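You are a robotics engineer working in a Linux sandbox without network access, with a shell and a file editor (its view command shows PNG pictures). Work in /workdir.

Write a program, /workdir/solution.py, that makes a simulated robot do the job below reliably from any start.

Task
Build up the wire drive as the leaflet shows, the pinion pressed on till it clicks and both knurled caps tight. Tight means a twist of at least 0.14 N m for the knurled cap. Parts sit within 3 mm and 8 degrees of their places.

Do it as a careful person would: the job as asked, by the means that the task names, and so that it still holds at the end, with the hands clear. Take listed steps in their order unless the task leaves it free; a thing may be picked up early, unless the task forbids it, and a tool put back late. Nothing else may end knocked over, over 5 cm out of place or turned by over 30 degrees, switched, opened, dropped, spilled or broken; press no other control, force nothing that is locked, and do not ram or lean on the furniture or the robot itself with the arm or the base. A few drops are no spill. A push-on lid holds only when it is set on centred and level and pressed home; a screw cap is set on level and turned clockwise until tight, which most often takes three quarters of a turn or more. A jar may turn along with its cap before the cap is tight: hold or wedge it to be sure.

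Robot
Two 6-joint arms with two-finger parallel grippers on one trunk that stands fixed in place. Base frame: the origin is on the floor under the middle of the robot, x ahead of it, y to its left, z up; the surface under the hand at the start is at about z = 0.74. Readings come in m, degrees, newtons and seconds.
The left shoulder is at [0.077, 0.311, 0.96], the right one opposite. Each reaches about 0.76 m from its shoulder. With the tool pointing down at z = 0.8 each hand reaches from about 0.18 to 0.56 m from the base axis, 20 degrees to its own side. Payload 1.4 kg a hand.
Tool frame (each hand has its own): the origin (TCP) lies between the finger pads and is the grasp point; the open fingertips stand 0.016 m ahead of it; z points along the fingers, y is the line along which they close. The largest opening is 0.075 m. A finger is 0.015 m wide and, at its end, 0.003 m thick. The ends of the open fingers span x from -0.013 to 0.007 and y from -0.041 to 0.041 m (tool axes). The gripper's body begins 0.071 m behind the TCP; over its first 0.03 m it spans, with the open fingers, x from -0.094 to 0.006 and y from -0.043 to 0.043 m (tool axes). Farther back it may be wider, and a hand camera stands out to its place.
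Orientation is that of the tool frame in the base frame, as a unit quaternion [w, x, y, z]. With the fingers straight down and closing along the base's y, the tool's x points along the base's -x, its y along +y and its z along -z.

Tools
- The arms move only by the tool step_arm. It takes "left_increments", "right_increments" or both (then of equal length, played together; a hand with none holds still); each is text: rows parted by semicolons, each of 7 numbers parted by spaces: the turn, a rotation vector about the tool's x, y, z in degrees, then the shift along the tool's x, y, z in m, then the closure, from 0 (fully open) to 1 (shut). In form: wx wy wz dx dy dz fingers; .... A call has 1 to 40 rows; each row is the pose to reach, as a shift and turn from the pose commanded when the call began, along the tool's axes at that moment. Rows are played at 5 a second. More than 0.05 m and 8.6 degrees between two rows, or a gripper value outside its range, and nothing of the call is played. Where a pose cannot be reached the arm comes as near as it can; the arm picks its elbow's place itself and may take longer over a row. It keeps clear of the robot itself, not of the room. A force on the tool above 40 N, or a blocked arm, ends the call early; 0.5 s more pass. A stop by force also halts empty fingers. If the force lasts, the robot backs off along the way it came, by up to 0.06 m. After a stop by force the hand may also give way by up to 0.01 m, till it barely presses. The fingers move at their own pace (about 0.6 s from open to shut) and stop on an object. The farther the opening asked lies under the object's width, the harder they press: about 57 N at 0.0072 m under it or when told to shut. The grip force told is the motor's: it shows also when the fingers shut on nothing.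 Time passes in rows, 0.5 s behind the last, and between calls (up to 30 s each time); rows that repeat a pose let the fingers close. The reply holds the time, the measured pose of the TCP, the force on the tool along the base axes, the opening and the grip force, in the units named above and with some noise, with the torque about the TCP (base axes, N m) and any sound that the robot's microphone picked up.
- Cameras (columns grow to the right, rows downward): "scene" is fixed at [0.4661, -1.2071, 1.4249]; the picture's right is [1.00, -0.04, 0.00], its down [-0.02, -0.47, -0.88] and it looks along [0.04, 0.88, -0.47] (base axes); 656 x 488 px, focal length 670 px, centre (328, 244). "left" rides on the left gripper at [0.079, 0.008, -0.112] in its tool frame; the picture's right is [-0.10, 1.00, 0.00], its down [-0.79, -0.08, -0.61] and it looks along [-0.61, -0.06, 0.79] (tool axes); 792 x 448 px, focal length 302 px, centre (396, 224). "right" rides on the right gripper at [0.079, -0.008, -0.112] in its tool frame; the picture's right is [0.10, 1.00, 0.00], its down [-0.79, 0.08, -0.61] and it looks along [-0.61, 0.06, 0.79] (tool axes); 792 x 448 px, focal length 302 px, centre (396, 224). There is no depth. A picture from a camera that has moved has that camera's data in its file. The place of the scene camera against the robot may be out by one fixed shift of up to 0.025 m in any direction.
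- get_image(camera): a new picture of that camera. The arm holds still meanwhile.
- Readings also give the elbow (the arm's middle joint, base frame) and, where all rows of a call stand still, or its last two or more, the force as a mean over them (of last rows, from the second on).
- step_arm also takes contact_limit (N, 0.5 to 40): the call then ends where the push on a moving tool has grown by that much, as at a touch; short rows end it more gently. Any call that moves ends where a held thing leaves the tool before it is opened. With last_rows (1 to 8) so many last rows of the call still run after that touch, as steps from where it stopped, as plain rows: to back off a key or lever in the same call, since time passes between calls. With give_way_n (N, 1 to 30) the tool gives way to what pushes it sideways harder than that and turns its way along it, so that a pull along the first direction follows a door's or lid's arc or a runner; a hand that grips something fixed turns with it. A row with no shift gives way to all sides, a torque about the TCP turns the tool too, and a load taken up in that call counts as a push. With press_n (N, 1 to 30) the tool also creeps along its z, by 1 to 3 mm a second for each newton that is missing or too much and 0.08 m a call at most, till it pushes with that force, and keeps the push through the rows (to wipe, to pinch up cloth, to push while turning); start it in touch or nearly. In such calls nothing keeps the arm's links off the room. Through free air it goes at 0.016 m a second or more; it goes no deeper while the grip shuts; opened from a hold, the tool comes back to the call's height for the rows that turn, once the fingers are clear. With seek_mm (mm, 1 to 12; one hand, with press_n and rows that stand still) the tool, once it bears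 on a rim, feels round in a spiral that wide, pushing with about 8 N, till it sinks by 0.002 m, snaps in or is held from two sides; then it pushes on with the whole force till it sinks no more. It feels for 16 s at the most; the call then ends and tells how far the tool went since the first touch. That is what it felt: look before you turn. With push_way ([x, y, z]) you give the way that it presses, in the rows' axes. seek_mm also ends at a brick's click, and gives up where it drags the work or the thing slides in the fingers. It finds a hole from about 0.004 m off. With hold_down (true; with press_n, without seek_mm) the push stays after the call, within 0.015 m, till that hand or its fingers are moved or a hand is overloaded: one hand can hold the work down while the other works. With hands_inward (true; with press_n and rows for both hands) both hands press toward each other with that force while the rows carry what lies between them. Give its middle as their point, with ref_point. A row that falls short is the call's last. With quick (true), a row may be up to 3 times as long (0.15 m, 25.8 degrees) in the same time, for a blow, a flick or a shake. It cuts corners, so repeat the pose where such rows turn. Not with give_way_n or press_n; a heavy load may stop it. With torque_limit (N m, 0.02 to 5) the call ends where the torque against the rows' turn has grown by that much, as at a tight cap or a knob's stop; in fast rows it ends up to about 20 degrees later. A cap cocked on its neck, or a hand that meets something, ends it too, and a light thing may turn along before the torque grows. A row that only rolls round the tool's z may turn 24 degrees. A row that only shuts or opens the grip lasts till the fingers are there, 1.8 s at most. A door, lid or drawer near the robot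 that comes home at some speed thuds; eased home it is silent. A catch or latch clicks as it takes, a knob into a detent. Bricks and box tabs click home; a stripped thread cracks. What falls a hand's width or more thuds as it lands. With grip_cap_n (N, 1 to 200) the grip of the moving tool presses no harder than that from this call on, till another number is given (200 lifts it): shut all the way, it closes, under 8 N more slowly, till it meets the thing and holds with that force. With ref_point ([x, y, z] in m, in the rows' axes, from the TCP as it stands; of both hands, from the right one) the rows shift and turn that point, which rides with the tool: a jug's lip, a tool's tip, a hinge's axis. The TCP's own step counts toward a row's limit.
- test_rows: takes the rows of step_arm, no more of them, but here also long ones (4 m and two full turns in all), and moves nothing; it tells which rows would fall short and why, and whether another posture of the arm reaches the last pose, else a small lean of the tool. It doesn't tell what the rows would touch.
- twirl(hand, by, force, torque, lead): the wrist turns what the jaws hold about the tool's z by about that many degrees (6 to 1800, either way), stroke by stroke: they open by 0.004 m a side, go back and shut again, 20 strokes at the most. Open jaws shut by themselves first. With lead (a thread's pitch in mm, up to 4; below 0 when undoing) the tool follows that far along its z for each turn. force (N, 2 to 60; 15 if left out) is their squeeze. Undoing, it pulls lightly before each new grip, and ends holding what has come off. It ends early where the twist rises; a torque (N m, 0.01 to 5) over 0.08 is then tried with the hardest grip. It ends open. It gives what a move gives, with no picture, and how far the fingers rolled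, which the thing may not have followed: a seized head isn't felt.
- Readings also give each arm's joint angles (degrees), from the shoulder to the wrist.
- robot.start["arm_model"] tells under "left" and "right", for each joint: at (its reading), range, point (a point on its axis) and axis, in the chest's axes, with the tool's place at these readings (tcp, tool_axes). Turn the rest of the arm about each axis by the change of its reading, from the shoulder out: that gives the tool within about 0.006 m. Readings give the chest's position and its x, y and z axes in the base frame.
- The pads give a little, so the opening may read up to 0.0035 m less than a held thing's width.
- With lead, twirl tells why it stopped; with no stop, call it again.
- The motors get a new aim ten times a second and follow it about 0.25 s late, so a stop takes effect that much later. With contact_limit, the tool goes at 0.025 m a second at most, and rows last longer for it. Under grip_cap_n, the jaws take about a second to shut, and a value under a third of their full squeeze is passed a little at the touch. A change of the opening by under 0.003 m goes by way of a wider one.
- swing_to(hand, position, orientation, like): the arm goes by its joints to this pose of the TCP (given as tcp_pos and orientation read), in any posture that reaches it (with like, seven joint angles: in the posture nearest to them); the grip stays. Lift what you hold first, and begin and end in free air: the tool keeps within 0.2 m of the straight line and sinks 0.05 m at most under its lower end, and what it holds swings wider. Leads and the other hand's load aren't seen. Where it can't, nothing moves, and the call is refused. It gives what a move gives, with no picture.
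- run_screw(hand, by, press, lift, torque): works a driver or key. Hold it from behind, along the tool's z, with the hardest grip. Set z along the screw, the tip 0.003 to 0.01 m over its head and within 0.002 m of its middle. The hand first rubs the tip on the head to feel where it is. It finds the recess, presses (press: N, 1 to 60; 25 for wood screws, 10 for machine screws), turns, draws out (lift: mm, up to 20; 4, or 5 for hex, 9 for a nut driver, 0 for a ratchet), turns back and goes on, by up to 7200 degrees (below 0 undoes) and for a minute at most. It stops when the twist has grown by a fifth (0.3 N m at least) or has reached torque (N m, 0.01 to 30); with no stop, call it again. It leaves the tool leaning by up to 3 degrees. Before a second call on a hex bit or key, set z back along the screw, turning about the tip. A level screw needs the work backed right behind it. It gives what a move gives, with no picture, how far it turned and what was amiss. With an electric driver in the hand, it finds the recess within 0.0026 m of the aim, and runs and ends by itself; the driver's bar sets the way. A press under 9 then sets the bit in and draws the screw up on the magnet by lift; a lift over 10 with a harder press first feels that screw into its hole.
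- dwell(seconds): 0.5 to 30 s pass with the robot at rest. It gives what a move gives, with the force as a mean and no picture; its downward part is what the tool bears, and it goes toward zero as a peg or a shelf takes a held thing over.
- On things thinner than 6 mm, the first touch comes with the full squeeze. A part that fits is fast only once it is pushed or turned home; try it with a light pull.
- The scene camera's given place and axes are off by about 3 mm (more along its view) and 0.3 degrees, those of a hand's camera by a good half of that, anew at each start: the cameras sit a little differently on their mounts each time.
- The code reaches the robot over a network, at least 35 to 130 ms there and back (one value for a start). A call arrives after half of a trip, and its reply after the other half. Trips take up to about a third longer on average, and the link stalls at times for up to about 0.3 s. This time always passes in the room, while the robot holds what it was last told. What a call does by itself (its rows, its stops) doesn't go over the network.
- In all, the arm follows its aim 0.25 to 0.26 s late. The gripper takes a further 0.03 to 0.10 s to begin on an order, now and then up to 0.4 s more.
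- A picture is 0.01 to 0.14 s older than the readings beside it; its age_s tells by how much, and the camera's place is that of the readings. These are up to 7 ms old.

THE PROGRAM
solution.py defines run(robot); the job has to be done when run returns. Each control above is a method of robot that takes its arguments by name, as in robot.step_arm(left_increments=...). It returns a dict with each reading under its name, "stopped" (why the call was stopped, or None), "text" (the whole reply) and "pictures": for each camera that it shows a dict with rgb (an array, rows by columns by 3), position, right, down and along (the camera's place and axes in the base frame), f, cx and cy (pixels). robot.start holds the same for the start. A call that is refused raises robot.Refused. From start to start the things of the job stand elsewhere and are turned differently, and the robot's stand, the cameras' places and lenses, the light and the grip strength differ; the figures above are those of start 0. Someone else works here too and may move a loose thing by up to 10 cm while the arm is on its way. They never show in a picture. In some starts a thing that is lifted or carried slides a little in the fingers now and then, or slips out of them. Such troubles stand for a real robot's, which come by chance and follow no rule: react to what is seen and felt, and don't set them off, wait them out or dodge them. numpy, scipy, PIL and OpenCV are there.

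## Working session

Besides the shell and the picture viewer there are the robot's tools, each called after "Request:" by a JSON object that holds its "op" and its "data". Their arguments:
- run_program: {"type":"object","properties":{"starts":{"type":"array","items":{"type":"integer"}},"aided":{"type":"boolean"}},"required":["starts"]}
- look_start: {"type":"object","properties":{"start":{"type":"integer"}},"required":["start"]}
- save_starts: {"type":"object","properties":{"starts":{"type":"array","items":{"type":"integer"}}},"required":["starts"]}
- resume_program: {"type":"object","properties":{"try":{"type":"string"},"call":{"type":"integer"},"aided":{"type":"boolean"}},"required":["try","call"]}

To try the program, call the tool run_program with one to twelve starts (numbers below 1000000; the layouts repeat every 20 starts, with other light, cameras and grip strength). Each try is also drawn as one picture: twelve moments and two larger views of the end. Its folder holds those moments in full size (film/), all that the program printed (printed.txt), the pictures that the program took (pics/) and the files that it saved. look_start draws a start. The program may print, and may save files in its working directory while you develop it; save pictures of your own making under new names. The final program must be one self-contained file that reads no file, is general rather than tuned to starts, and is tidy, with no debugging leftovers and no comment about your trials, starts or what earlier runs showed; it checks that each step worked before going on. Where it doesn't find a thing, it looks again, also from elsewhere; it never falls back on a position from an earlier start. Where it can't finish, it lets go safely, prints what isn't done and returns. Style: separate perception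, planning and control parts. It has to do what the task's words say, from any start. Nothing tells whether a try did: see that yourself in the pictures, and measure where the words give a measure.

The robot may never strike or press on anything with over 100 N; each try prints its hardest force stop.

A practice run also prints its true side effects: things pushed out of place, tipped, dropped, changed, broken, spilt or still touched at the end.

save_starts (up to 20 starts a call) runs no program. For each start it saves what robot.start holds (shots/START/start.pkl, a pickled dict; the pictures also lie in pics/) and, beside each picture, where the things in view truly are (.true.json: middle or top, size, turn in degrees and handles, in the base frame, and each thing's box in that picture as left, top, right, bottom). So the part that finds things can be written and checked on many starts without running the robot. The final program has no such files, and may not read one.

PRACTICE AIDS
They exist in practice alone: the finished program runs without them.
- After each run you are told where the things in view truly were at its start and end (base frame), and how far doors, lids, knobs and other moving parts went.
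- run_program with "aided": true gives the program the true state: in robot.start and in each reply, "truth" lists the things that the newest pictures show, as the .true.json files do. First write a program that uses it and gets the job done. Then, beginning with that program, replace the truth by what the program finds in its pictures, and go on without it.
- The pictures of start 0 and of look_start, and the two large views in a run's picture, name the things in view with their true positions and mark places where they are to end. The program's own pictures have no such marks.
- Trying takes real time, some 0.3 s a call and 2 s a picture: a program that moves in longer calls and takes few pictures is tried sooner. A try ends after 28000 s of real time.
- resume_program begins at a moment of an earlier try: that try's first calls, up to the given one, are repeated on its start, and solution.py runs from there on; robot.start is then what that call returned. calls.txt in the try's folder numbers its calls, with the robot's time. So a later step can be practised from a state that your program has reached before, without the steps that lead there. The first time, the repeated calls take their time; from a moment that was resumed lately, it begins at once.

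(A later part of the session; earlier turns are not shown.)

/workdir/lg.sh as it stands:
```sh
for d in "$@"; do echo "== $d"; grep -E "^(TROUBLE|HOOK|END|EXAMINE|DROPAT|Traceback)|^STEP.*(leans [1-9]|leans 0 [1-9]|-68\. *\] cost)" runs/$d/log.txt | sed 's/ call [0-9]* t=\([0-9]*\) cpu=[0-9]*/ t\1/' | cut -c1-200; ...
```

Request:
{"op": "run_program", "data": {"starts": [44,45,46,47], "aided": true}}

```text
start 44: the program ran to its end; ended at 2652 s after 831 calls; force stops 0; side effects: none; picture: runs/038_start44/film.png
truly, at the start (base frame, m): brass wire guide middle [0.49, -0.235, 0.766], turned -90.0 degrees; blue wire guide middle [0.49, -0.295, 0.766], turned -90.0 degrees; drive gear middle [0.494, 0.217, 0.751], turned -115.0 degrees; feed roll middle [0.563, 0.148, 0.746], turned -97.0 degrees; inlet pressure arm middle [0.627, -0.138, 0.756], turned -92.0 degrees; tensioner middle [0.458, -0.414, 0.751], turned -177.0 degrees; drive gear middle [0.439, 0.284, 0.751], turned -82.0 degrees; feed roll middle [0.666, 0.159, 0.746], turned -78.0 degrees; outlet pressure arm middle [0.576, -0.292, 0.756], turned -74.0 degrees; tensioner middle [0.612, -0.421, 0.751], turned -179.0 degrees; motor pinion middle [0.417, 0.144, 0.75], turned -121.0 degrees; knurled cap middle [0.5, 0.28, 0.748], turned -105.0 degrees; knurled cap middle [0.572, 0.287, 0.748], turned -112.0 degrees
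truly, at the end (base frame, m): brass wire guide middle [0.539, -0.05, 0.817], turned -90.0 degrees; blue wire guide middle [0.369, -0.201, 0.746], turned 36.0 degrees; drive gear middle [0.52, -0.018, 0.819], turned -146.0 degrees; feed roll middle [0.52, -0.018, 0.823], turned -136.0 degrees; inlet pressure arm middle [0.559, -0.008, 0.824], turned -90.0 degrees; tensioner middle [0.656, -0.107, 0.751], turned -84.0 degrees; drive gear middle [0.52, -0.082, 0.819], turned -123.0 degrees; feed roll middle [0.519, -0.082, 0.823], turned -100.0 degrees; outlet pressure arm middle [0.56, -0.092, 0.824], turned -90.0 degrees; tensioner middle [0.555, 0.018, 0.834], turned -90.0 degrees; motor pinion middle [0.506, -0.05, 0.819], turned -139.0 degrees; knurled cap middle [0.52, -0.082, 0.839], turned -144.0 degrees; knurled cap middle [0.52, -0.018, 0.839], turned -152.0 degrees
Not done: blue wire guide (no grip suits the part)
Not done: tensioner (no grip suits the part)

start 45: the program ran to its end; ended at 2248 s after 774 calls; force stops 0; side effects: none; picture: runs/038_start45/film.png
truly, at the start (base frame, m): brass wire guide middle [0.49, -0.235, 0.766], turned -90.0 degrees; blue wire guide middle [0.49, -0.295, 0.766], turned -90.0 degrees; drive gear middle [0.38, 0.168, 0.751], turned -104.0 degrees; feed roll middle [0.457, 0.003, 0.746], turned -59.0 degrees; inlet pressure arm middle [0.571, -0.249, 0.756], turned -83.0 degrees; tensioner middle [0.439, -0.38, 0.751], turned 175.0 degrees; drive gear middle [0.507, 0.289, 0.751], turned -106.0 degrees; feed roll middle [0.642, 0.228, 0.746], turned -54.0 degrees; outlet pressure arm middle [0.602, -0.399, 0.756], turned -86.0 degrees; tensioner middle [0.512, -0.408, 0.751],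 turned 161.0 degrees; motor pinion middle [0.611, 0.026, 0.75], turned -116.0 degrees; knurled cap middle [0.535, 0.201, 0.748], turned -65.0 degrees; knurled cap middle [0.707, 0.298, 0.748], turned -121.0 degrees
truly, at the end (base frame, m): brass wire guide middle [0.539, -0.05, 0.817], turned -90.0 degrees; blue wire guide middle [0.539, 0.042, 0.817], turned 90.0 degrees; drive gear middle [0.52, -0.082, 0.819], turned -133.0 degrees; feed roll middle [0.519, -0.082, 0.823], turned -79.0 degrees; inlet pressure arm middle [0.559, -0.009, 0.824], turned -89.0 degrees; tensioner middle [0.555, 0.018, 0.834], turned -90.0 degrees; drive gear middle [0.52, -0.018, 0.819], turned -131.0 degrees; feed roll middle [0.52, -0.019, 0.823], turned -136.0 degrees; outlet pressure arm middle [0.56, -0.092, 0.824], turned -90.0 degrees; tensioner middle [0.555, -0.118, 0.834], turned -90.0 degrees; motor pinion middle [0.506, -0.05, 0.819], turned -78.0 degrees; knurled cap middle [0.52, -0.018, 0.839], turned -82.0 degrees; knurled cap middle [0.52, -0.082, 0.839], turned -161.0 degrees

start 46: the program ran to its end; ended at 3878 s after 1616 calls; force stops 0; side effects: none; picture: runs/038_start46/film.png
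truly, at the start (base frame, m): brass wire guide middle [0.49, -0.235, 0.766], turned -90.0 degrees; blue wire guide middle [0.49, -0.295, 0.766], turned -90.0 degrees; drive gear middle [0.415, 0.218, 0.751], turned -70.0 degrees; feed roll middle [0.436, 0.075, 0.746], turned -88.0 degrees; inlet pressure arm middle [0.701, -0.213, 0.756], turned -90.0 degrees; tensioner middle [0.466, -0.391, 0.751], turned -171.0 degrees; drive gear middle [0.448, 0.291, 0.751], turned -74.0 degrees; feed roll middle [0.651, 0.186, 0.746], turned -76.0 degrees; outlet pressure arm middle [0.579, -0.265, 0.756], turned -65.0 degrees; tensioner middle [0.573, -0.41, 0.751], turned 165.0 degrees; motor pinion middle [0.468, 0.142, 0.75], turned -129.0 degrees; knurled cap middle [0.582, 0.213, 0.748], turned -128.0 degrees; knurled cap middle [0.568, 0.312, 0.748], turned -103.0 degrees
truly, at the end (base frame, m): brass wire guide middle [0.539, -0.05, 0.817], turned -90.0 degrees; blue wire guide middle [0.539, 0.042, 0.817], turned -90.0 degrees; drive gear middle [0.52, -0.082, 0.819], turned -99.0 degrees; feed roll middle [0.519, -0.019, 0.823], turned -98.0 degrees; inlet pressure arm middle [0.601, -0.114, 0.757], turned -68.0 degrees; tensioner middle [0.555, 0.018, 0.833], turned -90.0 degrees; drive gear middle [0.52, -0.018, 0.819], turned -105.0 degrees; feed roll middle [0.52, -0.082, 0.823], turned -105.0 degrees; outlet pressure arm middle [0.56, -0.091, 0.824], turned -90.0 degrees; tensioner middle [0.555, -0.118, 0.834], turned -90.0 degrees; motor pinion middle [0.506, -0.05, 0.819], turned -149.0 degrees; knurled cap middle [0.393, -0.053, 0.753], turned 8.0 degrees; knurled cap middle [0.568, 0.312, 0.748], turned -103.0 degrees
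Not done: knurled cap (the part does not go onto its seat)
Not done: knurled cap (the part does not go onto its seat)
Not done: inlet pressure arm (the part was not found)

start 47: the program ran to its end; ended at 2850 s after 822 calls; force stops 0; side effects: none; picture: runs/038_start47/film.png
truly, at the start (base frame, m): brass wire guide middle [0.49, -0.235, 0.766], turned -90.0 degrees; blue wire guide middle [0.49, -0.295, 0.766], turned -90.0 degrees; drive gear middle [0.361, 0.182, 0.751], turned -54.0 degrees; feed roll middle [0.555, 0.138, 0.746], turned -96.0 degrees; inlet pressure arm middle [0.599, -0.241, 0.756], turned -96.0 degrees; tensioner middle [0.377, -0.359, 0.751], turned -161.0 degrees; drive gear middle [0.444, 0.253, 0.751], turned -64.0 degrees; feed roll middle [0.582, 0.217, 0.746], turned -78.0 degrees; outlet pressure arm middle [0.711, -0.331, 0.756], turned -88.0 degrees; tensioner middle [0.507, -0.406, 0.751], turned 149.0 degrees; motor pinion middle [0.405, 0.116, 0.75], turned -98.0 degrees; knurled cap middle [0.685, 0.265, 0.748], turned -92.0 degrees; knurled cap middle [0.659, 0.337, 0.748], turned -121.0 degrees
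truly, at the end (base frame, m): brass wire guide middle [0.539, -0.05, 0.817], turned -90.0 degrees; blue wire guide middle [0.539, 0.042, 0.817], turned -90.0 degrees; drive gear middle [0.52, -0.082, 0.819], turned -83.0 degrees; feed roll middle [0.52, -0.018, 0.823], turned -136.0 degrees; inlet pressure arm middle [0.56, -0.008, 0.824], turned -90.0 degrees; tensioner middle [0.555, 0.018, 0.834], turned 90.0 degrees; drive gear middle [0.52, -0.018, 0.819], turned -39.0 degrees; feed roll middle [0.52, -0.083, 0.823], turned -107.0 degrees; outlet pressure arm middle [0.559, -0.091, 0.824], turned -91.0 degrees; tensioner middle [0.555, -0.118, 0.834], turned -90.0 degrees; motor pinion middle [0.506, -0.05, 0.819], turned -143.0 degrees; knurled cap middle [0.52, -0.018, 0.839], turned -161.0 degrees
Not done: knurled cap (the part was not found)
```

```bash
cd /workdir && ./lg.sh 038_start4{4,5,6,7}
```

```text
== 038_start44
DROPAT blue wire guide row 6 of 18 [  30.3 -128.6   75.5] t317
TROUBLE forced slip t321
EXAMINE blue wire guide [   1.8 -145.6  -52.9] 3 [62, 10, 63, 63, -4, 7] [  -2.2 -142.6  -62.4] lean 90.6 TRUE [ 1.2 -0.4  0.4] tilt 90 t353
TROUBLE no grip suits the part t353
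EXAMINE blue wire guide [  -2.7 -142.8  -62.9] 3 [68, 61, 63, 62, 68, 62] [  -2.  -142.3  -62.5] lean 91.1 TRUE [ 1.  -0.7  0.5] tilt 90 t418
TROUBLE no grip suits the part t418
EXAMINE blue wire guide [ -13.6 -136.   -49.5] 3 [53, 56, 60, 61, 17, 9] [  -2.4 -142.5  -62.2] lean 90.7 TRUE [ 1.4 -0.5  0.2] tilt 90 t475
TROUBLE no grip suits the part t475
EXAMINE blue wire guide [  -2.9 -143.   -61.8] 3 [56, 23, 57, 57, 57, 56] [  -2.4 -142.8  -62.2] lean 90.3 TRUE [ 1.4 -0.2  0.2] tilt 90 t537
TROUBLE no grip suits the part t537
EXAMINE blue wire guide [  -3.5 -143.5  -59. ] 3 [56, 56, 15, 22, 63, 64] [  -2.  -142.7  -62.6] lean 92.8 TRUE [ 1.  -0.3  0.6] tilt 90 t597
TROUBLE no grip suits the part t597
EXAMINE blue wire guide [  -4.1 -143.6  -58.5] 3 [57, 56, 67, 67, 56, 67] [  -2.3 -143.1  -61.9] lean 91.6 TRUE [ 1.3  0.1 -0.1] tilt 90 t654
TROUBLE no grip suits the part t654
DROPAT brass wire guide row 6 of 13 [  0.4 -96.5  90.9] t698
TROUBLE forced slip t702
EXAMINE brass wire guide [ -18.  -133.9  -50.3] 3 [2, 40, 50, 23, 61, 1] [  21.2 -145.6  -62.9] lean 89.3 TRUE [-42.2  12.6   3.9] tilt 95 t740
STEP brass wire guide right hold 11 0 -40 leans 89 50 yaws -33 -20 from [  27.8 -151.5  -60.4] to [-140.  -160.   -58.1] cost 232 t740
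TROUBLE the grip does not suit the part as it lies t772
STEP brass wire guide right hold 11 0 -45 leans 89 50 yaws -32 -20 from [  25.2 -157.6  -60.4] to [-140.  -160.   -58.3] cost 227 t772
EXAMINE brass wire guide [ -31.8 -140.1  -48.4] 3 [61, 61, 35, 50, 11, 16] [ -28.7 -132.6  -59.2] lean 97.2 TRUE [-0.3 -0.4  0.2] tilt 95 t831
HOOK brass wire guide right [ -36.6 -128.6  -57.3] [-59.9  -4.2   0. ] t831
EXAMINE brass wire guide [ -32.4 -135.   -58.4] 3 [52, 52, 55, 55, 54, 47] [ -32.3 -134.7  -59.7] lean 90.1 TRUE [0.3 0.7 0.7] tilt 90 t909
HOOK brass wire guide right [ -40.  -130.4  -60.1] [-60.   0.   0.] t909
EXAMINE brass wire guide [ -83.8 -140.   -57.1] 3 [76, 75, 51, 73, 78, 79] [ -82.4 -139.2  -62.8] lean 92.4 TRUE [0.4 0.2 0.8] tilt 90 t986
STEP brass wire guide left hold 6 180 135 leans 92 85 yaws 165 -120 from [ -90.9 -136.7  -60.6] to [-80. 200. -62.] cost 289 t986
EXAMINE brass wire guide [-78.1 209.7 -60.6] 3 [85, 80, 85, 80, 87, 80] [-77.9 208.3 -60.6] lean 90.1 TRUE [-0.1 -0.3 -1.4] tilt 90 t1075
STEP brass wire guide left hold 6 180 60 leans 90 5 yaws -114 -120 from [-82.6 200.8 -60.4] to [-140.   260.   -60.9] cost 122 t1075
TROUBLE the part slipped out of the fingers t1122
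EXAMINE brass wire guide [-65.4 229.7 -58.6] 3 [65, 40, 80, 66, 74, 79] [-63.9 230.7 -61.4] lean 90.9 TRUE [-0.1 -0.7 -0.6] tilt 90 t1151
STEP brass wire guide left hold 6 180 60 leans 91 5 yaws -132 -120 from [-69.5 223.8 -61. ] to [-140.   260.   -60.9] cost 128 t1151
EXAMINE brass wire guide [-141.7  262.7  -53.2] 3 [97, 98, 97, 97, 98, 97] [-142.7  262.5  -50.2] lean 0.4 TRUE [-1.3 -0.5 -1.8] tilt 0 t1231
DROPAT knurled cap row 10 of 15 [ 3.6 37.4 82.6] t1311
TROUBLE forced slip t1315
EXAMINE knurled cap [16.1 87.1 15.3] 3 [-13, -48, 3, 50, -28, -41] [27.4 77.   7.8] lean 2.0 TRUE [-0.4 -0.   0.2] tilt 0 t1357
HOOK inlet pressure arm right [ 117.9 -117.3  -68. ] [-14.5 -58.2   0. ] t1809
STEP inlet pressure arm right hold 2 45 30 leans 0 0 yaws -1 20 from [ 106.9 -163.5  -68. ] to [ -80. -100.  -68.] cost 35 t1836
DROPAT outlet pressure arm row 10 of 13 [ 36.4 -60.2  87.7] t1938
TROUBLE forced slip t1943
EXAMINE outlet pressure arm [ 38.7 -56.2  20.7] 3 [213, 212, 212] [ 39.1 -56.1  20.1] lean 14.9 TRUE [-0.1  0.1 -0.1] tilt 14 t1973
STEP outlet pressure arm right hold 0 0 44 leans 15 0 yaws 25 0 from [ 33.7 -25.8   2.1] to [ 52. -13.   0.] cost 18 t1973
DROPAT tensioner row 10 of 19 [  6.4 -84.1  80.8] t2053
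TROUBLE forced slip t2057
EXAMINE tensioner [131.4 -58.1 -58.3] 1 [19, 17] [132.4 -60.7 -55. ] lean 76.1 TRUE [ 3.6  3.7 -2. ] tilt 105 t2085
EXAMINE tensioner [ 106.2 -142.7   30.2] 2 [] t2109
EXAMINE tensioner [135.4 -58.6 -56. ] 1 [24, 21] [135.5 -57.7 -57. ] lean 76.7 TRUE [ 0.5  0.7 -0. ] tilt 105 t2137
TROUBLE no grip suits the part t2137
EXAMINE tensioner [ 185.5 -196.   -48.4] 2 [6, 6] [ 191.3 -199.3  -49.3] lean 42.5 TRUE [-55.3 142.3  -7.7] tilt 105 t2190
EXAMINE tensioner [134.2 -58.7 -55.9] 1 [23, 20] [133.1 -59.5 -55.7] lean 77.4 TRUE [ 2.9  2.5 -1.3] tilt 105 t2227
EXAMINE tensioner [137.3 -57.8 -57.1] 1 [21, 16] [131.1 -60.2 -55.4] lean 76.2 TRUE [ 4.9  3.2 -1.6] tilt 105 t2251
EXAMINE tensioner [116.6 -91.  -40.3] 3 [21, 10, 9, -2] [134.5 -58.  -56.7] lean 76.0 TRUE [ 1.5  1.  -0.3] tilt 105 t2275
EXAMINE tensioner [ 176.4 -129.1  -40.3] 2 [26, 23] [133.3 -57.8 -58. ] lean 74.8 TRUE [2.7 0.8 1. ] tilt 105 t2380
TROUBLE no grip suits the part t2380
EXAMINE tensioner [136.9 -57.  -57.8] 1 [] t2420
EXAMINE tensioner [173.6  -9.5 -54.5] 0 [] t2429
EXAMINE tensioner [133.5 -59.2 -55.4] 1 [21, 17] [133.3 -58.1 -56.8] lean 71.2 TRUE [ 2.7  1.1 -0.2] tilt 105 t2465
EXAMINE tensioner [132.8 -60.8 -55.7] 1 [18, 19] [135.  -57.5 -56.6] lean 86.5 TRUE [ 1.   0.5 -0.4] tilt 105 t2493
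EXAMINE tensioner [135.7 -58.8 -56.5] 1 [22, 20] [132.8 -58.5 -56.5] lean 77.0 TRUE [ 3.2  1.5 -0.5] tilt 105 t2514
TROUBLE the part was not found t2555
EXAMINE tensioner [137.4 -57.5 -57.6] 1 [25, 23] [134.7 -57.6 -56.6] lean 88.1 TRUE [ 1.3  0.6 -0.4] tilt 105 t2628
TROUBLE no grip suits the part t2628
END t2652
== 038_start45
HOOK pinion left [ 90.7  76.6 -68. ] [ 2.1 60.   0. ] t95
TROUBLE the grip does not suit the part as it lies t149
TROUBLE the fingers missed the part t170
TROUBLE no grip suits the part t170
EXAMINE pinion [ 87.4 121.3 -57.2] 2 [35, 35, 7] [ 85.7 122.4 -57.2] lean 1.6 TRUE [ 1.3 -1.4 -0.8] tilt 0 t201
DROPAT drive gear row 7 of 16 [ 47.6 134.5  64. ] t262
TROUBLE forced slip t266
EXAMINE drive gear [ 44.6 162.7 -51.7] 3 [132, 76, 135, 132, 74] [ 47.9 161.7 -56.5] lean 0.6 TRUE [ 0.1 -0.7 -0.5] tilt 0 t298
TROUBLE the fingers missed the part t384
EXAMINE drive gear [-91.6 235.6 -51.4] 3 [140, 2, 140, 36, 142, 50] [-87.2 240.3 -56.7] lean 0.5 TRUE [-0.8 -0.3 -0.3] tilt 0 t410
DROPAT feed roll row 9 of 15 [21.2 48.5 88. ] t498
TROUBLE forced slip t502
TROUBLE a pose is out of reach t503
EXAMINE feed roll [35.7 83.2  7. ] 3 [178, 33, 176, -19, 177, 177] [36.2 82.8  6. ] lean 0.3 TRUE [-0.2 -0.8  0. ] tilt 0 t525
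DROPAT blue wire guide row 12 of 18 [  3.6  68.7 129.4] t649
TROUBLE forced slip t654
EXAMINE blue wire guide [ 67.1 232.2 -57.5] 3 [96, 97, 96, 96, 96, 96] [ 67.9 232.7 -58.9] lean 90.7 TRUE [ 0.1 -0.7  0.9] tilt 90 t693
STEP blue wire guide left hold 10 90 -45 leans 91 0 yaws -67 -20 from [ 76.  236.1 -57.7] to [-80.  260.  -61.1] cost 29 t693
EXAMINE blue wire guide [-71.3 253.4 -58.8] 3 [65, 67, 70, 70, 68, 69] [-70.6 253.3 -60.9] lean 90.7 TRUE [ 0.6 -0.3 -1.1] tilt 90 t771
STEP blue wire guide left hold 4 0 75 leans 91 20 yaws -21 60 from [-78.9 256.2 -61.3] to [-140.   320.   -60.5] cost 150 t771
EXAMINE blue wire guide [-142.2  333.9  -55.7] 3 [34, 47, 40, 58, 59, 56] [-139.   333.1  -58.6] lean 94.0 TRUE [-0.  -2.1 -3.4] tilt 90 t850
STEP blue wire guide left hold 6 180 60 leans 94 5 yaws -110 -120 from [-143.2  325.4  -58.9] to [-140.   320.   -60.9] cost 120 t850
EXAMINE blue wire guide [-144.2  321.2  -52.5] 3 [81, 82, 81, 81, 81, 81] [-144.   321.4  -49.3] lean 0.7 TRUE [-0.  -0.4 -2.7] tilt 0 t929
DROPAT outlet pressure arm row 9 of 15 [ 66.9 -93.2  83.4] t1503
TROUBLE forced slip t1507
EXAMINE outlet pressure arm [  84.  -226.6  -52.2] 3 [259, 259, 259] [  83.5 -224.7  -52.8] lean 179.5 TRUE [-0.5 -1.3  1.8] tilt 180 t1538
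STEP outlet pressure arm right hold 5 90 -125 leans 179 70 yaws -76 180 from [  54.6 -237.   -34.4] to [-140.  -280.    -5.5] cost 272 t1538
EXAMINE outlet pressure arm [-123.2 -234.3  -42.4] 3 [-101, -56] [-130.7 -241.5  -31.2] lean 85.4 TRUE [1.7 1.5 0.2] tilt 90 t1626
EXAMINE outlet pressure arm [-128.6 -217.1  -51.5] 3 [-138, -111, -97, -183] [-165.8 -241.8  -51.1] lean 90.0 TRUE [-0.2  1.8 -0.9] tilt 90 t1694
EXAMINE outlet pressure arm [-165.3 -241.   -51.7] 3 [296, 33, 296, -52, 297] [-166.1 -239.8  -48.3] lean 90.0 TRUE [ 0.1 -0.2 -3.7] tilt 90 t1753
STEP outlet pressure arm right hold 0 180 -45 leans 90 0 yaws 98 -80 from [-196.5 -256.5  -56.4] to [-140. -280.  -68.] cost 47 t1753
EXAMINE outlet pressure arm [-173.  -275.3  -51.8] 3 [267, 267, 267, 267] [-174.2 -275.4  -48.7] lean 0.4 TRUE [ 0.2 -0.6 -3.3] tilt 0 t1843
DROPAT tensioner row 17 of 21 [20.9 57.5 89.7] t1927
TROUBLE forced slip t1933
EXAMINE tensioner [ 56.7 213.3 -46.1] 3 [132, 128, 131, 80, 128, 45] [ 65.7 224.5 -58.8] lean 75.5 TRUE [-0.7 -0.5  1.8] tilt 75 t1969
STEP tensioner left hold 2 0 -170 leans 75 64 yaws -108 160 from [ 69.4 269.7 -60.3] to [-20. 260. -61.] cost 243 t1969
EXAMINE tensioner [-65.1 257.6 -53.3] 3 [171, 107, 170, 92, 170, 171] [-63.5 256.7 -54.6] lean 74.9 TRUE [ 0.5 -0.7 -2.4] tilt 75 t2047
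STEP tensioner right hold 3 180 10 leans 75 0 yaws 164 -60 from [-18.1 254.6 -57.3] to [-80. 260. -68.] cost 24 t2047
EXAMINE tensioner [-50.5 186.4 -48.1] 3 [149, 144, 149, 105, 150, 88] [-57.1 224.3 -56.5] lean 0.8 TRUE [ 0.1 -1.3 -0.5] tilt 0 t2140
END t2248
== 038_start46
DROPAT knurled cap row 10 of 16 [-12.2  43.2 143.4] t414
TROUBLE forced slip t418
EXAMINE knurled cap [47.4 99.9 13.9] 3 [6, -25] [  0.7 115.4  14.7] lean 46.1 TRUE [ 48.3 -50.4  -6.7] tilt 180 t456
EXAMINE knurled cap [49.9 65.5  8.3] 3 [85, 65, 85, -47, 85, 65] [48.8 65.3  8.5] lean 179.5 TRUE [ 0.2 -0.3 -0.5] tilt 180 t522
STEP knurled cap right hold 1 0 -130 leans 180 90 yaws -63 100 from [48.9 65.3 15.8] to [-140.  -40.  -55.] cost 304 t522
EXAMINE knurled cap [-132.9  -49.3  -52.4] 3 [99, 88, 99, 86, 100, 86] [-131.1  -48.1  -55.2] lean 89.8 TRUE [ 0.1 -0.9  0.2] tilt 90 t609
STEP knurled cap right hold 0 0 55 leans 90 0 yaws -79 30 from [-132.4  -40.4  -55.1] to [ 0.  32.  22.6] cost 19 t609
TROUBLE the part does not go onto its seat t721
EXAMINE knurled cap [-134.6  -45.6  -52.6] 3 [104, 90, 105, 89, 105, 90] [-133.2  -44.6  -55.3] lean 89.9 TRUE [-0.8 -1.4  0.3] tilt 90 t771
STEP knurled cap right hold 0 0 55 leans 90 0 yaws -78 30 from [-134.5  -36.9  -55.1] to [ 0.  32.  22.6] cost 19 t771
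TROUBLE the part does not go onto its seat t887
EXAMINE knurled cap [-135.1  -41.7  -52.6] 3 [100, 26, 101, 87, 101, 87] [-133.4  -40.8  -55.6] lean 89.9 TRUE [-0.6 -1.2  0.6] tilt 90 t933
STEP knurled cap right hold 0 0 55 leans 90 0 yaws -83 30 from [-134.7  -33.1  -55.3] to [ 0.  32.  22.6] cost 19 t933
TROUBLE the part does not go onto its seat t1043
EXAMINE knurled cap [-135.8  -37.9  -52.8] 3 [102, 90, 102, 90, 103, 91] [-134.4  -36.8  -55.5] lean 89.9 TRUE [-0.6 -1.2  0.5] tilt 90 t1090
STEP knurled cap right hold 0 0 55 leans 90 0 yaws -85 30 from [-135.6  -29.1  -55.4] to [ 0.  32.  22.6] cost 19 t1090
TROUBLE the part does not go onto its seat t1197
EXAMINE knurled cap [-137.   -33.4  -52.6] 3 [101, 89, 102, 88, 102, 89] [-135.6  -32.2  -55.5] lean 89.9 TRUE [-0.4 -0.8  0.5] tilt 90 t1246
STEP knurled cap right hold 0 0 55 leans 90 0 yaws -84 30 from [-136.8  -24.5  -55.3] to [ 0.  32.  22.6] cost 19 t1246
TROUBLE the part does not go onto its seat t1352
EXAMINE knurled cap [-136.3  -30.2  -52.5] 3 [103, 90, 103, 89, 103, 90] [-135.   -29.1  -55. ] lean 89.9 TRUE [-0.  -0.9  0. ] tilt 90 t1399
STEP knurled cap right hold 0 0 55 leans 90 0 yaws -78 30 from [-136.2  -21.4  -55.1] to [ 0.  32.  22.6] cost 19 t1399
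TROUBLE the part does not go onto its seat t1505
EXAMINE knurled cap [-138.5  -28.7  -52.4] 3 [95, 82, 94, 82, 95, 83] [-137.   -27.4  -55.1] lean 89.9 TRUE [ 0.  -0.6  0.1] tilt 90 t1550
STEP knurled cap right hold 0 0 55 leans 90 0 yaws -83 30 from [-138.3  -19.7  -55. ] to [  0.  -32.   22.6] cost 19 t1550
TROUBLE the part does not go onto its seat t1654
EXAMINE knurled cap [-139.6  -25.5  -52.5] 3 [99, 86, 98, 85, 99, 87] [-138.   -24.5  -55.4] lean 89.9 TRUE [ 0.  -0.5  0.4] tilt 90 t1700
STEP knurled cap right hold 0 0 55 leans 90 0 yaws -78 30 from [-139.2  -16.8  -55.1] to [  0.  -32.   22.6] cost 19 t1700
TROUBLE the part does not go onto its seat t1810
EXAMINE knurled cap [-139.4  -23.2  -52.1] 3 [103, 90, 104, 91, 103, 91] [-137.8  -22.   -55. ] lean 89.9 TRUE [-0.2 -1.   0. ] tilt 90 t1857
STEP knurled cap right hold 0 0 55 leans 90 0 yaws -82 30 from [-138.9  -14.3  -55.2] to [  0.  -32.   22.6] cost 19 t1857
TROUBLE the part does not go onto its seat t1973
EXAMINE knurled cap [-132.   -20.   -53.6] 3 [103, 91, 104, 91, 104, 91] [-131.1  -19.2  -55.4] lean 89.9 TRUE [ 0.1 -0.8  0.4] tilt 90 t2022
STEP knurled cap right hold 0 0 55 leans 90 0 yaws -85 30 from [-132.1  -11.5  -55. ] to [  0.  -32.   22.6] cost 19 t2022
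TROUBLE the part does not go onto its seat t2130
EXAMINE knurled cap [-133.3  -14.4  -54.1] 3 [107, 93, 107, 92, 107, 93] [-132.5  -14.   -55.4] lean 89.8 TRUE [-0.5 -1.   0.4] tilt 90 t2177
STEP knurled cap right hold 0 0 55 leans 90 0 yaws -81 30 from [-133.6   -6.3  -55.2] to [  0.  -32.   22.6] cost 19 t2177
TROUBLE the part does not go onto its seat t2293
EXAMINE knurled cap [-132.8  -12.6  -52.9] 3 [99, 32, 98, 85, 85, 5] [-131.6  -11.7  -55.1] lean 89.9 TRUE [-0.4 -1.3  0.1] tilt 90 t2340
STEP knurled cap right hold 0 0 55 leans 90 0 yaws -79 30 from [-132.7   -4.   -55.1] to [  0.  -32.   22.6] cost 19 t2340
TROUBLE the part does not go onto its seat t2452
EXAMINE knurled cap [-125.    -6.6  -54.1] 3 [108, 95, 108, 93, 108, 95] [-124.8   -6.4  -54.9] lean 89.8 TRUE [-0.2 -0.6 -0.1] tilt 90 t2498
STEP knurled cap right hold 0 0 55 leans 90 0 yaws -83 30 from [-125.8    1.4  -55.2] to [  0.  -32.   22.6] cost 19 t2498
TROUBLE the part does not go onto its seat t2602
DROPAT inlet pressure arm row 6 of 14 [124.  -41.3  80.2] t2635
TROUBLE forced slip t2639
EXAMINE inlet pressure arm [214.1  25.9 -41.8] 0 [] t2657
EXAMINE inlet pressure arm [224.8  52.6 -49.8] 0 [] t2669
EXAMINE inlet pressure arm [-49.1  -9.3  28.8] 3 [] t2789
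TROUBLE the part was not found t2893
EXAMINE inlet pressure arm [223.   28.8 -48.3] 0 [] t2906
EXAMINE inlet pressure arm [214.8  36.3 -43.4] 0 [] t2942
EXAMINE inlet pressure arm [   4.2 -123.    29.2] 3 [] t3044
EXAMINE inlet pressure arm [234.9  95.1 -37.8] 0 [] t3077
EXAMINE inlet pressure arm [ 13.1 141.9  18.3] 3 [] t3200
EXAMINE inlet pressure arm [-46.5 -16.1  29.3] 3 [] t3246
TROUBLE the part was not found t3246
DROPAT outlet pressure arm row 7 of 13 [ 51.  -58.2 122.2] t3283
TROUBLE forced slip t3287
EXAMINE outlet pressure arm [ 213.8 -229.8  -52.3] 1 [87] [ 214.6 -231.2  -53.3] lean 0.3 TRUE [-0.6  2.2  1.3] tilt 0 t3311
TROUBLE the part does not sit right t3366
STEP outlet pressure arm right hold 0 0 25 leans 1 0 yaws 8 0 from [ 51.6 -12.8  -0.5] to [ 52. -13.   0.] cost 13 t3366
DROPAT tensioner row 8 of 20 [  32.5 -167.4   70.1] t3423
TROUBLE forced slip t3427
EXAMINE tensioner [  17.9 -199.   -58.1] 3 [144, 144, 146, 145, 138, 142] [  17.2 -198.8  -57.2] lean 83.5 TRUE [-0.2 -1.2 -0.8] tilt 90 t3458
STEP tensioner right hold 2 180 160 leans 83 63 yaws -74 0 from [  -7.7 -161.   -60.1] to [-140.  -160.   -60.9] cost 240 t3458
EXAMINE tensioner [-101.8 -141.9  -58.3] 3 [170, 161, 170, 122, 170, 90] [-102.2 -141.8  -58. ] lean 73.8 TRUE [ 0.2 -0.2  1. ] tilt 75 t3541
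STEP tensioner right hold 2 0 0 leans 74 0 yaws 10 40 from [-147.5 -139.5  -60.3] to [-140. -160.  -68.] cost 23 t3541
EXAMINE tensioner [-104.7 -132.6  -57. ] 3 [142, 140, 141, 69, 141, 135] [-104.8 -132.7  -57. ] lean 1.6 TRUE [ 0.8  0.7 -0. ] tilt 0 t3622
DROPAT tensioner row 11 of 19 [  24.1 -122.6   73.7] t3698
TROUBLE forced slip t3703
EXAMINE tensioner [  31.1 -149.3  -57.4] 3 [155, 152, 155, 97, 155, 102] [  31.1 -149.4  -57.1] lean 74.9 TRUE [ 0.9 -0.6  0.1] tilt 75 t3734
STEP tensioner right hold 2 0 0 leans 75 0 yaws -16 40 from [  -8.4 -127.1  -59.9] to [-140. -100.  -68.] cost 22 t3734
EXAMINE tensioner [-106.5  -72.3  -56.2] 3 [158, 154, 157, 64, 157, 64] [-106.1  -72.1  -56.8] lean 1.2 TRUE [ 0.1  0.1 -0.2] tilt 0 t3815
END t3878
== 038_start47
DROPAT pinion row 6 of 16 [-36.   49.9 116.7] t142
TROUBLE forced slip t146
TROUBLE a pose is out of reach t146
EXAMINE pinion [ 149.5 -132.6  -54.2] 2 [3, 13, 33] [ 125.7 -120.2  -52.7] lean 45.5 TRUE [-214.7  196.2   -5.3] tilt 0 t169
STEP pinion right hold 0 0 75 leans 46 20 yaws 14 100 from [ 118.7 -120.1  -57.6] to [-140. -100.  -63.] cost 160 t169
TROUBLE the fingers missed the part t194
EXAMINE pinion [  69.3 -198.7  -54.5] 3 [-3, 9, 9, 4] [  77.1 -198.9  -59.7] lean 141.9 TRUE [-166.1  274.9    1.7] tilt 0 t218
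EXAMINE pinion [-89.4  75.5 -57.5] 3 [70, 10, 71, 71, 6] [-89.1  76.4 -58.2] lean 0.2 TRUE [ 0.1 -0.4  0.2] tilt 0 t258
DROPAT drive gear row 6 of 15 [ 13.4 146.5  54.7] t329
TROUBLE forced slip t333
EXAMINE drive gear [  0.9 175.6 -43.6] 3 [149, 20, 149, 60, 148, 60] [  6.2 174.8 -50.1] lean 23.0 TRUE [-0.2  0.2  0.1] tilt 23 t364
STEP drive gear left hold 0 0 25 leans 23 0 yaws -82 -40 from [ 10.  176.8 -59.6] to [ 0. 32.  0.] cost 7 t364
DROPAT brass wire guide row 5 of 14 [   3.9 -119.2   89.1] t633
TROUBLE forced slip t636
EXAMINE brass wire guide [  -4.2 -144.8  -50.3] 3 [91, 91, 91, 47, 15, 41] [  -3.  -142.3  -52. ] lean 1.0 TRUE [-0.  -0.7 -0. ] tilt 0 t668
DROPAT knurled cap row 15 of 18 [ -4.8 -31.2  73.2] t985
TROUBLE forced slip t990
EXAMINE knurled cap [-48.8  16.6  20.6] 3 [7, 12, 17, 11, -5, -6] [-41.9   4.3  31.8] lean 64.9 TRUE [41.9 27.7 -0.8] tilt 0 t1020
EXAMINE knurled cap [-35.2  36.2  14. ] 3 [17, 1, -43, -39, 7, 13] [-40.9   6.7  23.4] lean 118.7 TRUE [40.9 25.3  7.6] tilt 0 t1063
EXAMINE knurled cap [ 46.5 -94.   14.4] 3 [-23, -18, -4, 8] [  -5.5 -124.1   26.6] lean 102.8 TRUE [  5.5 156.1   4.4] tilt 0 t1127
EXAMINE knurled cap [-39.2 -25.8  16.5] 3 [-4, -36, 5, 2, -3, 11] [-31.2 -32.   14.3] lean 84.2 TRUE [31.2 64.  16.7] tilt 0 t1181
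EXAMINE knurled cap [-35.1 -97.3  15.7] 3 [-40, -1, -10, -15] [-30.8 -25.   10.4] lean 115.4 TRUE [30.8 57.  20.6] tilt 0 t1231
EXAMINE knurled cap [-38.3 -41.7  22. ] 3 [-8, -12, 22, 28, 8, 2] [-31.1 -12.   24.2] lean 86.4 TRUE [31.1 44.   6.8] tilt 0 t1304
EXAMINE knurled cap [-39.7 -95.8  17. ] 3 [6, 8, 5, 19] [-22.6 -36.3  30.1] lean 88.5 TRUE [22.6 68.3  0.9] tilt 0 t1365
EXAMINE knurled cap [-34.1 105.5  16.1] 3 [-5, -5, 1, -9, -16, 0] [-22.8  37.8  16.9] lean 50.3 TRUE [22.8 -5.8 14.1] tilt 0 t1449
EXAMINE knurled cap [-28.5  78.6  12.3] 3 [1, 18, 10, -8, -12, -28] [-39.9  41.9  19.9] lean 58.7 TRUE [39.9 -9.9 11.1] tilt 0 t1500
EXAMINE knurled cap [ 39.  138.2  18.8] 3 [5, -43, 7, 3] [50.7 94.6  8.4] lean 40.0 TRUE [-50.7 -62.6  22.6] tilt 0 t1570
EXAMINE knurled cap [ -3.2 136.   10.6] 3 [-19, -3, -43, -31] [ 62.5 100.9  19.5] lean 138.1 TRUE [-62.5 -68.9  11.5] tilt 0 t1612
TROUBLE the part was not found t1612
EXAMINE knurled cap [-33.5 -59.5  13.9] 3 [-28, -5, 10, 4, 2, 6] [-42.9 -64.5  31.3] lean 93.3 TRUE [42.9 96.5 -0.3] tilt 0 t1653
EXAMINE knurled cap [-28.8 -35.2  12.3] 3 [-24, -23, -5, -4, -15, -14] [-40.  -62.3  27. ] lean 90.8 TRUE [40.  94.3  4. ] tilt 0 t1705
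EXAMINE knurled cap [-52.9  85.7  16.3] 3 [-1, -6, -3, -11, 10, 5] [-18.7  29.4   9.8] lean 51.0 TRUE [18.7  2.6 21.2] tilt 0 t1753
EXAMINE knurled cap [55.3 94.8 26. ] 3 [13, 20, -47, -18, 10] [74.7 98.4 12. ] lean 46.4 TRUE [-74.7 -66.4  19. ] tilt 0 t1798
EXAMINE knurled cap [-43.   36.1  15.3] 3 [22, 4, -5, -45, -20, -9] [-39.2   4.7  24. ] lean 117.1 TRUE [39.2 27.3  7. ] tilt 0 t1848
EXAMINE knurled cap [-36.5  43.4  17.2] 3 [9, 18, -9, -35, 2, 12] [-40.7   6.9  23.8] lean 61.9 TRUE [40.7 25.1  7.2] tilt 0 t1911
EXAMINE knurled cap [-39.3  42.3  16.6] 3 [15, -2, -7, -37, -15, -1] [-40.5   8.9  23. ] lean 60.2 TRUE [40.5 23.1  8. ] tilt 0 t1975
EXAMINE knurled cap [-11.7 132.5  15.6] 3 [-38, -11, -37, -24, -56, -45] [ 67.3 102.5  11.2] lean 130.4 TRUE [-67.3 -70.5  19.8] tilt 0 t2023
EXAMINE knurled cap [ 48.3 -95.7  14.9] 3 [-23, -42] [ 41.8 -99.7  13.3] lean 91.3 TRUE [ 56.2  67.7 -73.3] tilt 180 t2080
EXAMINE knurled cap [-34.  -97.2  14.7] 3 [8, -19, 5, 9] [-20.6 -36.   29.6] lean 83.3 TRUE [20.6 68.   1.4] tilt 0 t2131
EXAMINE knurled cap [-38.4 -19.1  21.9] 3 [4, -7, -2, -2, -3, 6] [-31.4 -32.6  16.3] lean 95.8 TRUE [31.4 64.6 14.7] tilt 0 t2188
EXAMINE knurled cap [-39.8  -9.9  17.2] 3 [-5, 3, 20, 19, 17, 6] [-31.   -7.3  25.1] lean 88.2 TRUE [31.  39.3  5.9] tilt 0 t2233
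EXAMINE knurled cap [  35.  -137.8   11.1] 3 [-8, -3, -8, -44, -34] [   2.5 -126.2    6.2] lean 97.9 TRUE [ 95.5  94.2 -66.2] tilt 180 t2284
TROUBLE the part was not found t2306
DROPAT tensioner row 11 of 20 [ 26.4 -61.8  86.7] t2400
TROUBLE forced slip t2404
EXAMINE tensioner [ 106.5 -171.3  -45.4] 3 [121, 96, 116, 78, 121, 71] [ 113.5 -180.6  -56.4] lean 73.1 TRUE [ 1.5 -0.4 -0.6] tilt 75 t2440
STEP tensioner right hold 3 0 -175 leans 73 65 yaws 122 180 from [ 127.9 -223.6  -60.3] to [ -80.  -340.   -60.8] cost 249 t2440
EXAMINE tensioner [-118.2 -325.7  -55.2] 3 [174, 173, 172, 173, 173, 114] [-118.1 -325.5  -53.7] lean 88.7 TRUE [ 0.1  0.5 -4.3] tilt 90 t2519
STEP tensioner right hold 3 180 0 leans 89 0 yaws 174 -60 from [ -73.5 -316.9  -56.7] to [-140. -100.  -68.] cost 32 t2519
EXAMINE tensioner [-115.7 -134.3  -54.8] 3 [120, 62, 126, 118, 126, 62] [-115.8 -134.6  -57.2] lean 0.9 TRUE [ 0.8 -0.4  0.2] tilt 180 t2600
TROUBLE the part slipped out of the fingers t2644
EXAMINE tensioner [-136.2  -52.4  -53.9] 3 [215, 206, 215, 140, 214, 213] [-135.9  -53.7  -56.5] lean 75.0 TRUE [ 0.9 -0.3 -0.5] tilt 105 t2669
STEP tensioner right hold 2 0 0 leans 75 0 yaws -19 40 from [-174.5  -29.8  -60. ] to [-140.  -40.  -68.] cost 23 t2669
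EXAMINE tensioner [-106.3  -12.9  -57.2] 3 [160, 150, 160, 69, 160, 158] [-106.6  -13.5  -56.2] lean 0.8 TRUE [ 0.6  0.5 -0.8] tilt 180 t2748
END t2850
```

```bash
cd /workdir && for f in runs/0{2[6-9],3[0-8]}_*/log.txt; do grep -H -A40 "slipped out" $f | grep -E "slipped out|EXAMINE|  new |^[^ ]*-STEP" | head -3 | cut -c1-170; done | grep -A1 "slipped out" | grep -v "^--" | sed 's/runs.//; s/.log.txt//'; echo; awk '/^STEP knurled cap right hold 0 0 55/{n++} n==1' runs/038_start46/log.txt | grep -E "held|entered|aligned|LIMIT|housing" | head -24 | cut -c1-170
```

```text
034_start1:TROUBLE the part slipped out of the fingers call 134 t=306 cpu=125
034_start14:TROUBLE the part slipped out of the fingers call 129 t=278 cpu=124
034_start14-STEP feed roll left hold 0 0 25 yaws -20 -60 from [ 36.4 217.5 -68. ] to [ 0. 32.  9.] cost 6 call 131 t=281 cpu=125
034_start15:TROUBLE the part slipped out of the fingers call 396 t=908 cpu=237
034_start15-  new inlet pressure arm 0.27 [-32.7 369.7 -68. ] -31 []
034_start16:TROUBLE the part slipped out of the fingers call 129 t=311 cpu=131
034_start6:TROUBLE the part slipped out of the fingers call 40 t=138 cpu=94
034_start6-  new pinion 0.30 [-50.3 107.2 -68. ] 0 []
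034_start7:TROUBLE the part slipped out of the fingers call 62 t=192 cpu=111
034_start7-STEP drive gear right hold 0 0 25 yaws 50 30 from [-159.5  234.4  -68. ] to [ 0. 32.  0.] cost 5 call 64 t=195 cpu=112
036_start15:TROUBLE the part slipped out of the fingers call 438 t=1000 cpu=269
036_start15-EXAMINE tensioner [  37.3 -170.   -53.6] 3 [187, 115, 195, 123, 195, 152] [  37.9 -170.3  -54.6] lean 2.6 TRUE [ 0.1  0.3 -0.4] tilt 2 call 449 t
038_start44:TROUBLE the part slipped out of the fingers call 306 t=1122 cpu=681
038_start44-EXAMINE brass wire guide [-65.4 229.7 -58.6] 3 [65, 40, 80, 66, 74, 79] [-63.9 230.7 -61.4] lean 90.9 TRUE [-0.1 -0.7 -0.6] tilt 90 call 317 t=11
038_start47:TROUBLE the part slipped out of the fingers call 735 t=2644 cpu=1469
038_start47-EXAMINE tensioner [-136.2  -52.4  -53.9] 3 [215, 206, 215, 140, 214, 213] [-135.9  -53.7  -56.5] lean 75.0 TRUE [ 0.9 -0.3 -0.5] tilt 105 call 74

  housing 0.76 952 [0.2 -1.1 -0.9|0.1 0.3 0.3]
  housing 0.74 524 [-1.1 1.9 0.1|0.2 -0.1 0.4]
  housing 0.79 224 [-0.7 1.2 0.2|0.2 0.0 0.2]
  held 57 0.91 [0.1 -0.7 0.2|0.0 0.0 -0.1] 0.92  TRUE [ 1.4 -8.1 -9.6] yaw 100 tilt 90
  housing 0.79 824 [-0.2 0.1 0.1|0.1 0.1 -0.0]
  held 57 0.66 [-0.2 -0.1 0.6|0.4 -0.7 -0.0] 0.84 [-4.5 -2.7 0.9|0.2 -0.4 -0.0] SLID 0.83  TRUE [ 4.9  2.8 -1.4] yaw 142 tilt 1
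  housing 0.77 838 [-0.4 0.4 0.4|0.1 -0.4 -0.1]
  held 61 0.82 [-0.2 -0.1 0.0|0.0 -0.0 -0.0] 0.84  0.82  TRUE [ 5.5  3.1 -0.6] yaw 143 tilt 1
  aligned [-0.5 -1.1 10.7|0.5 0.5 -0.1]
  aligned [-0.5 -0.5 10.7|0.3 0.7 0.1]
  housing 0.76 824 [-1.0 0.9 -0.5|0.1 0.3 0.1]
  held 61 0.80 [-0.2 -0.0 0.0|0.0 0.0 -0.0] 0.81  0.81  TRUE [ 5.2  3.1 -1.4] yaw 142 tilt 1
  entered [1.8 0.9 7.5|0.5 -0.7 -0.1]
  housing 0.78 842 [-0.6 0.8 0.2|0.1 -0.2 -0.0]
  held 62 0.82 [-0.1 -0.0 0.0|0.0 0.0 -0.0] 0.84  0.82  TRUE [ 5.8  3.7 -1.3] yaw 142 tilt 2
  aligned [-0.8 -0.7 10.4|-0.0 0.6 -0.1]
  aligned [-1.1 -0.4 10.6|-0.2 0.7 0.0]
  aligned [-0.8 -0.2 9.8|-0.2 0.6 -0.1]
  housing 0.76 820 [-0.8 0.4 -0.3|0.1 0.3 -0.0]
  held 62 0.82 [-0.1 -0.0 0.0|0.0 0.1 -0.0] 0.84  0.83  TRUE [ 5.9  2.9 -1.4] yaw 143 tilt 1
  entered [3.1 2.1 7.5|0.6 -0.8 -0.1]
  housing 0.77 846 [-0.5 0.7 0.4|0.2 -0.2 0.0]
  held 62 0.81 [-0.1 -0.1 0.0|0.0 0.0 -0.0] 0.84  0.83  TRUE [ 6.2  3.6 -0.8] yaw 143 tilt 1
  aligned [0.1 -0.6 10.9|0.1 0.4 -0.1]
```

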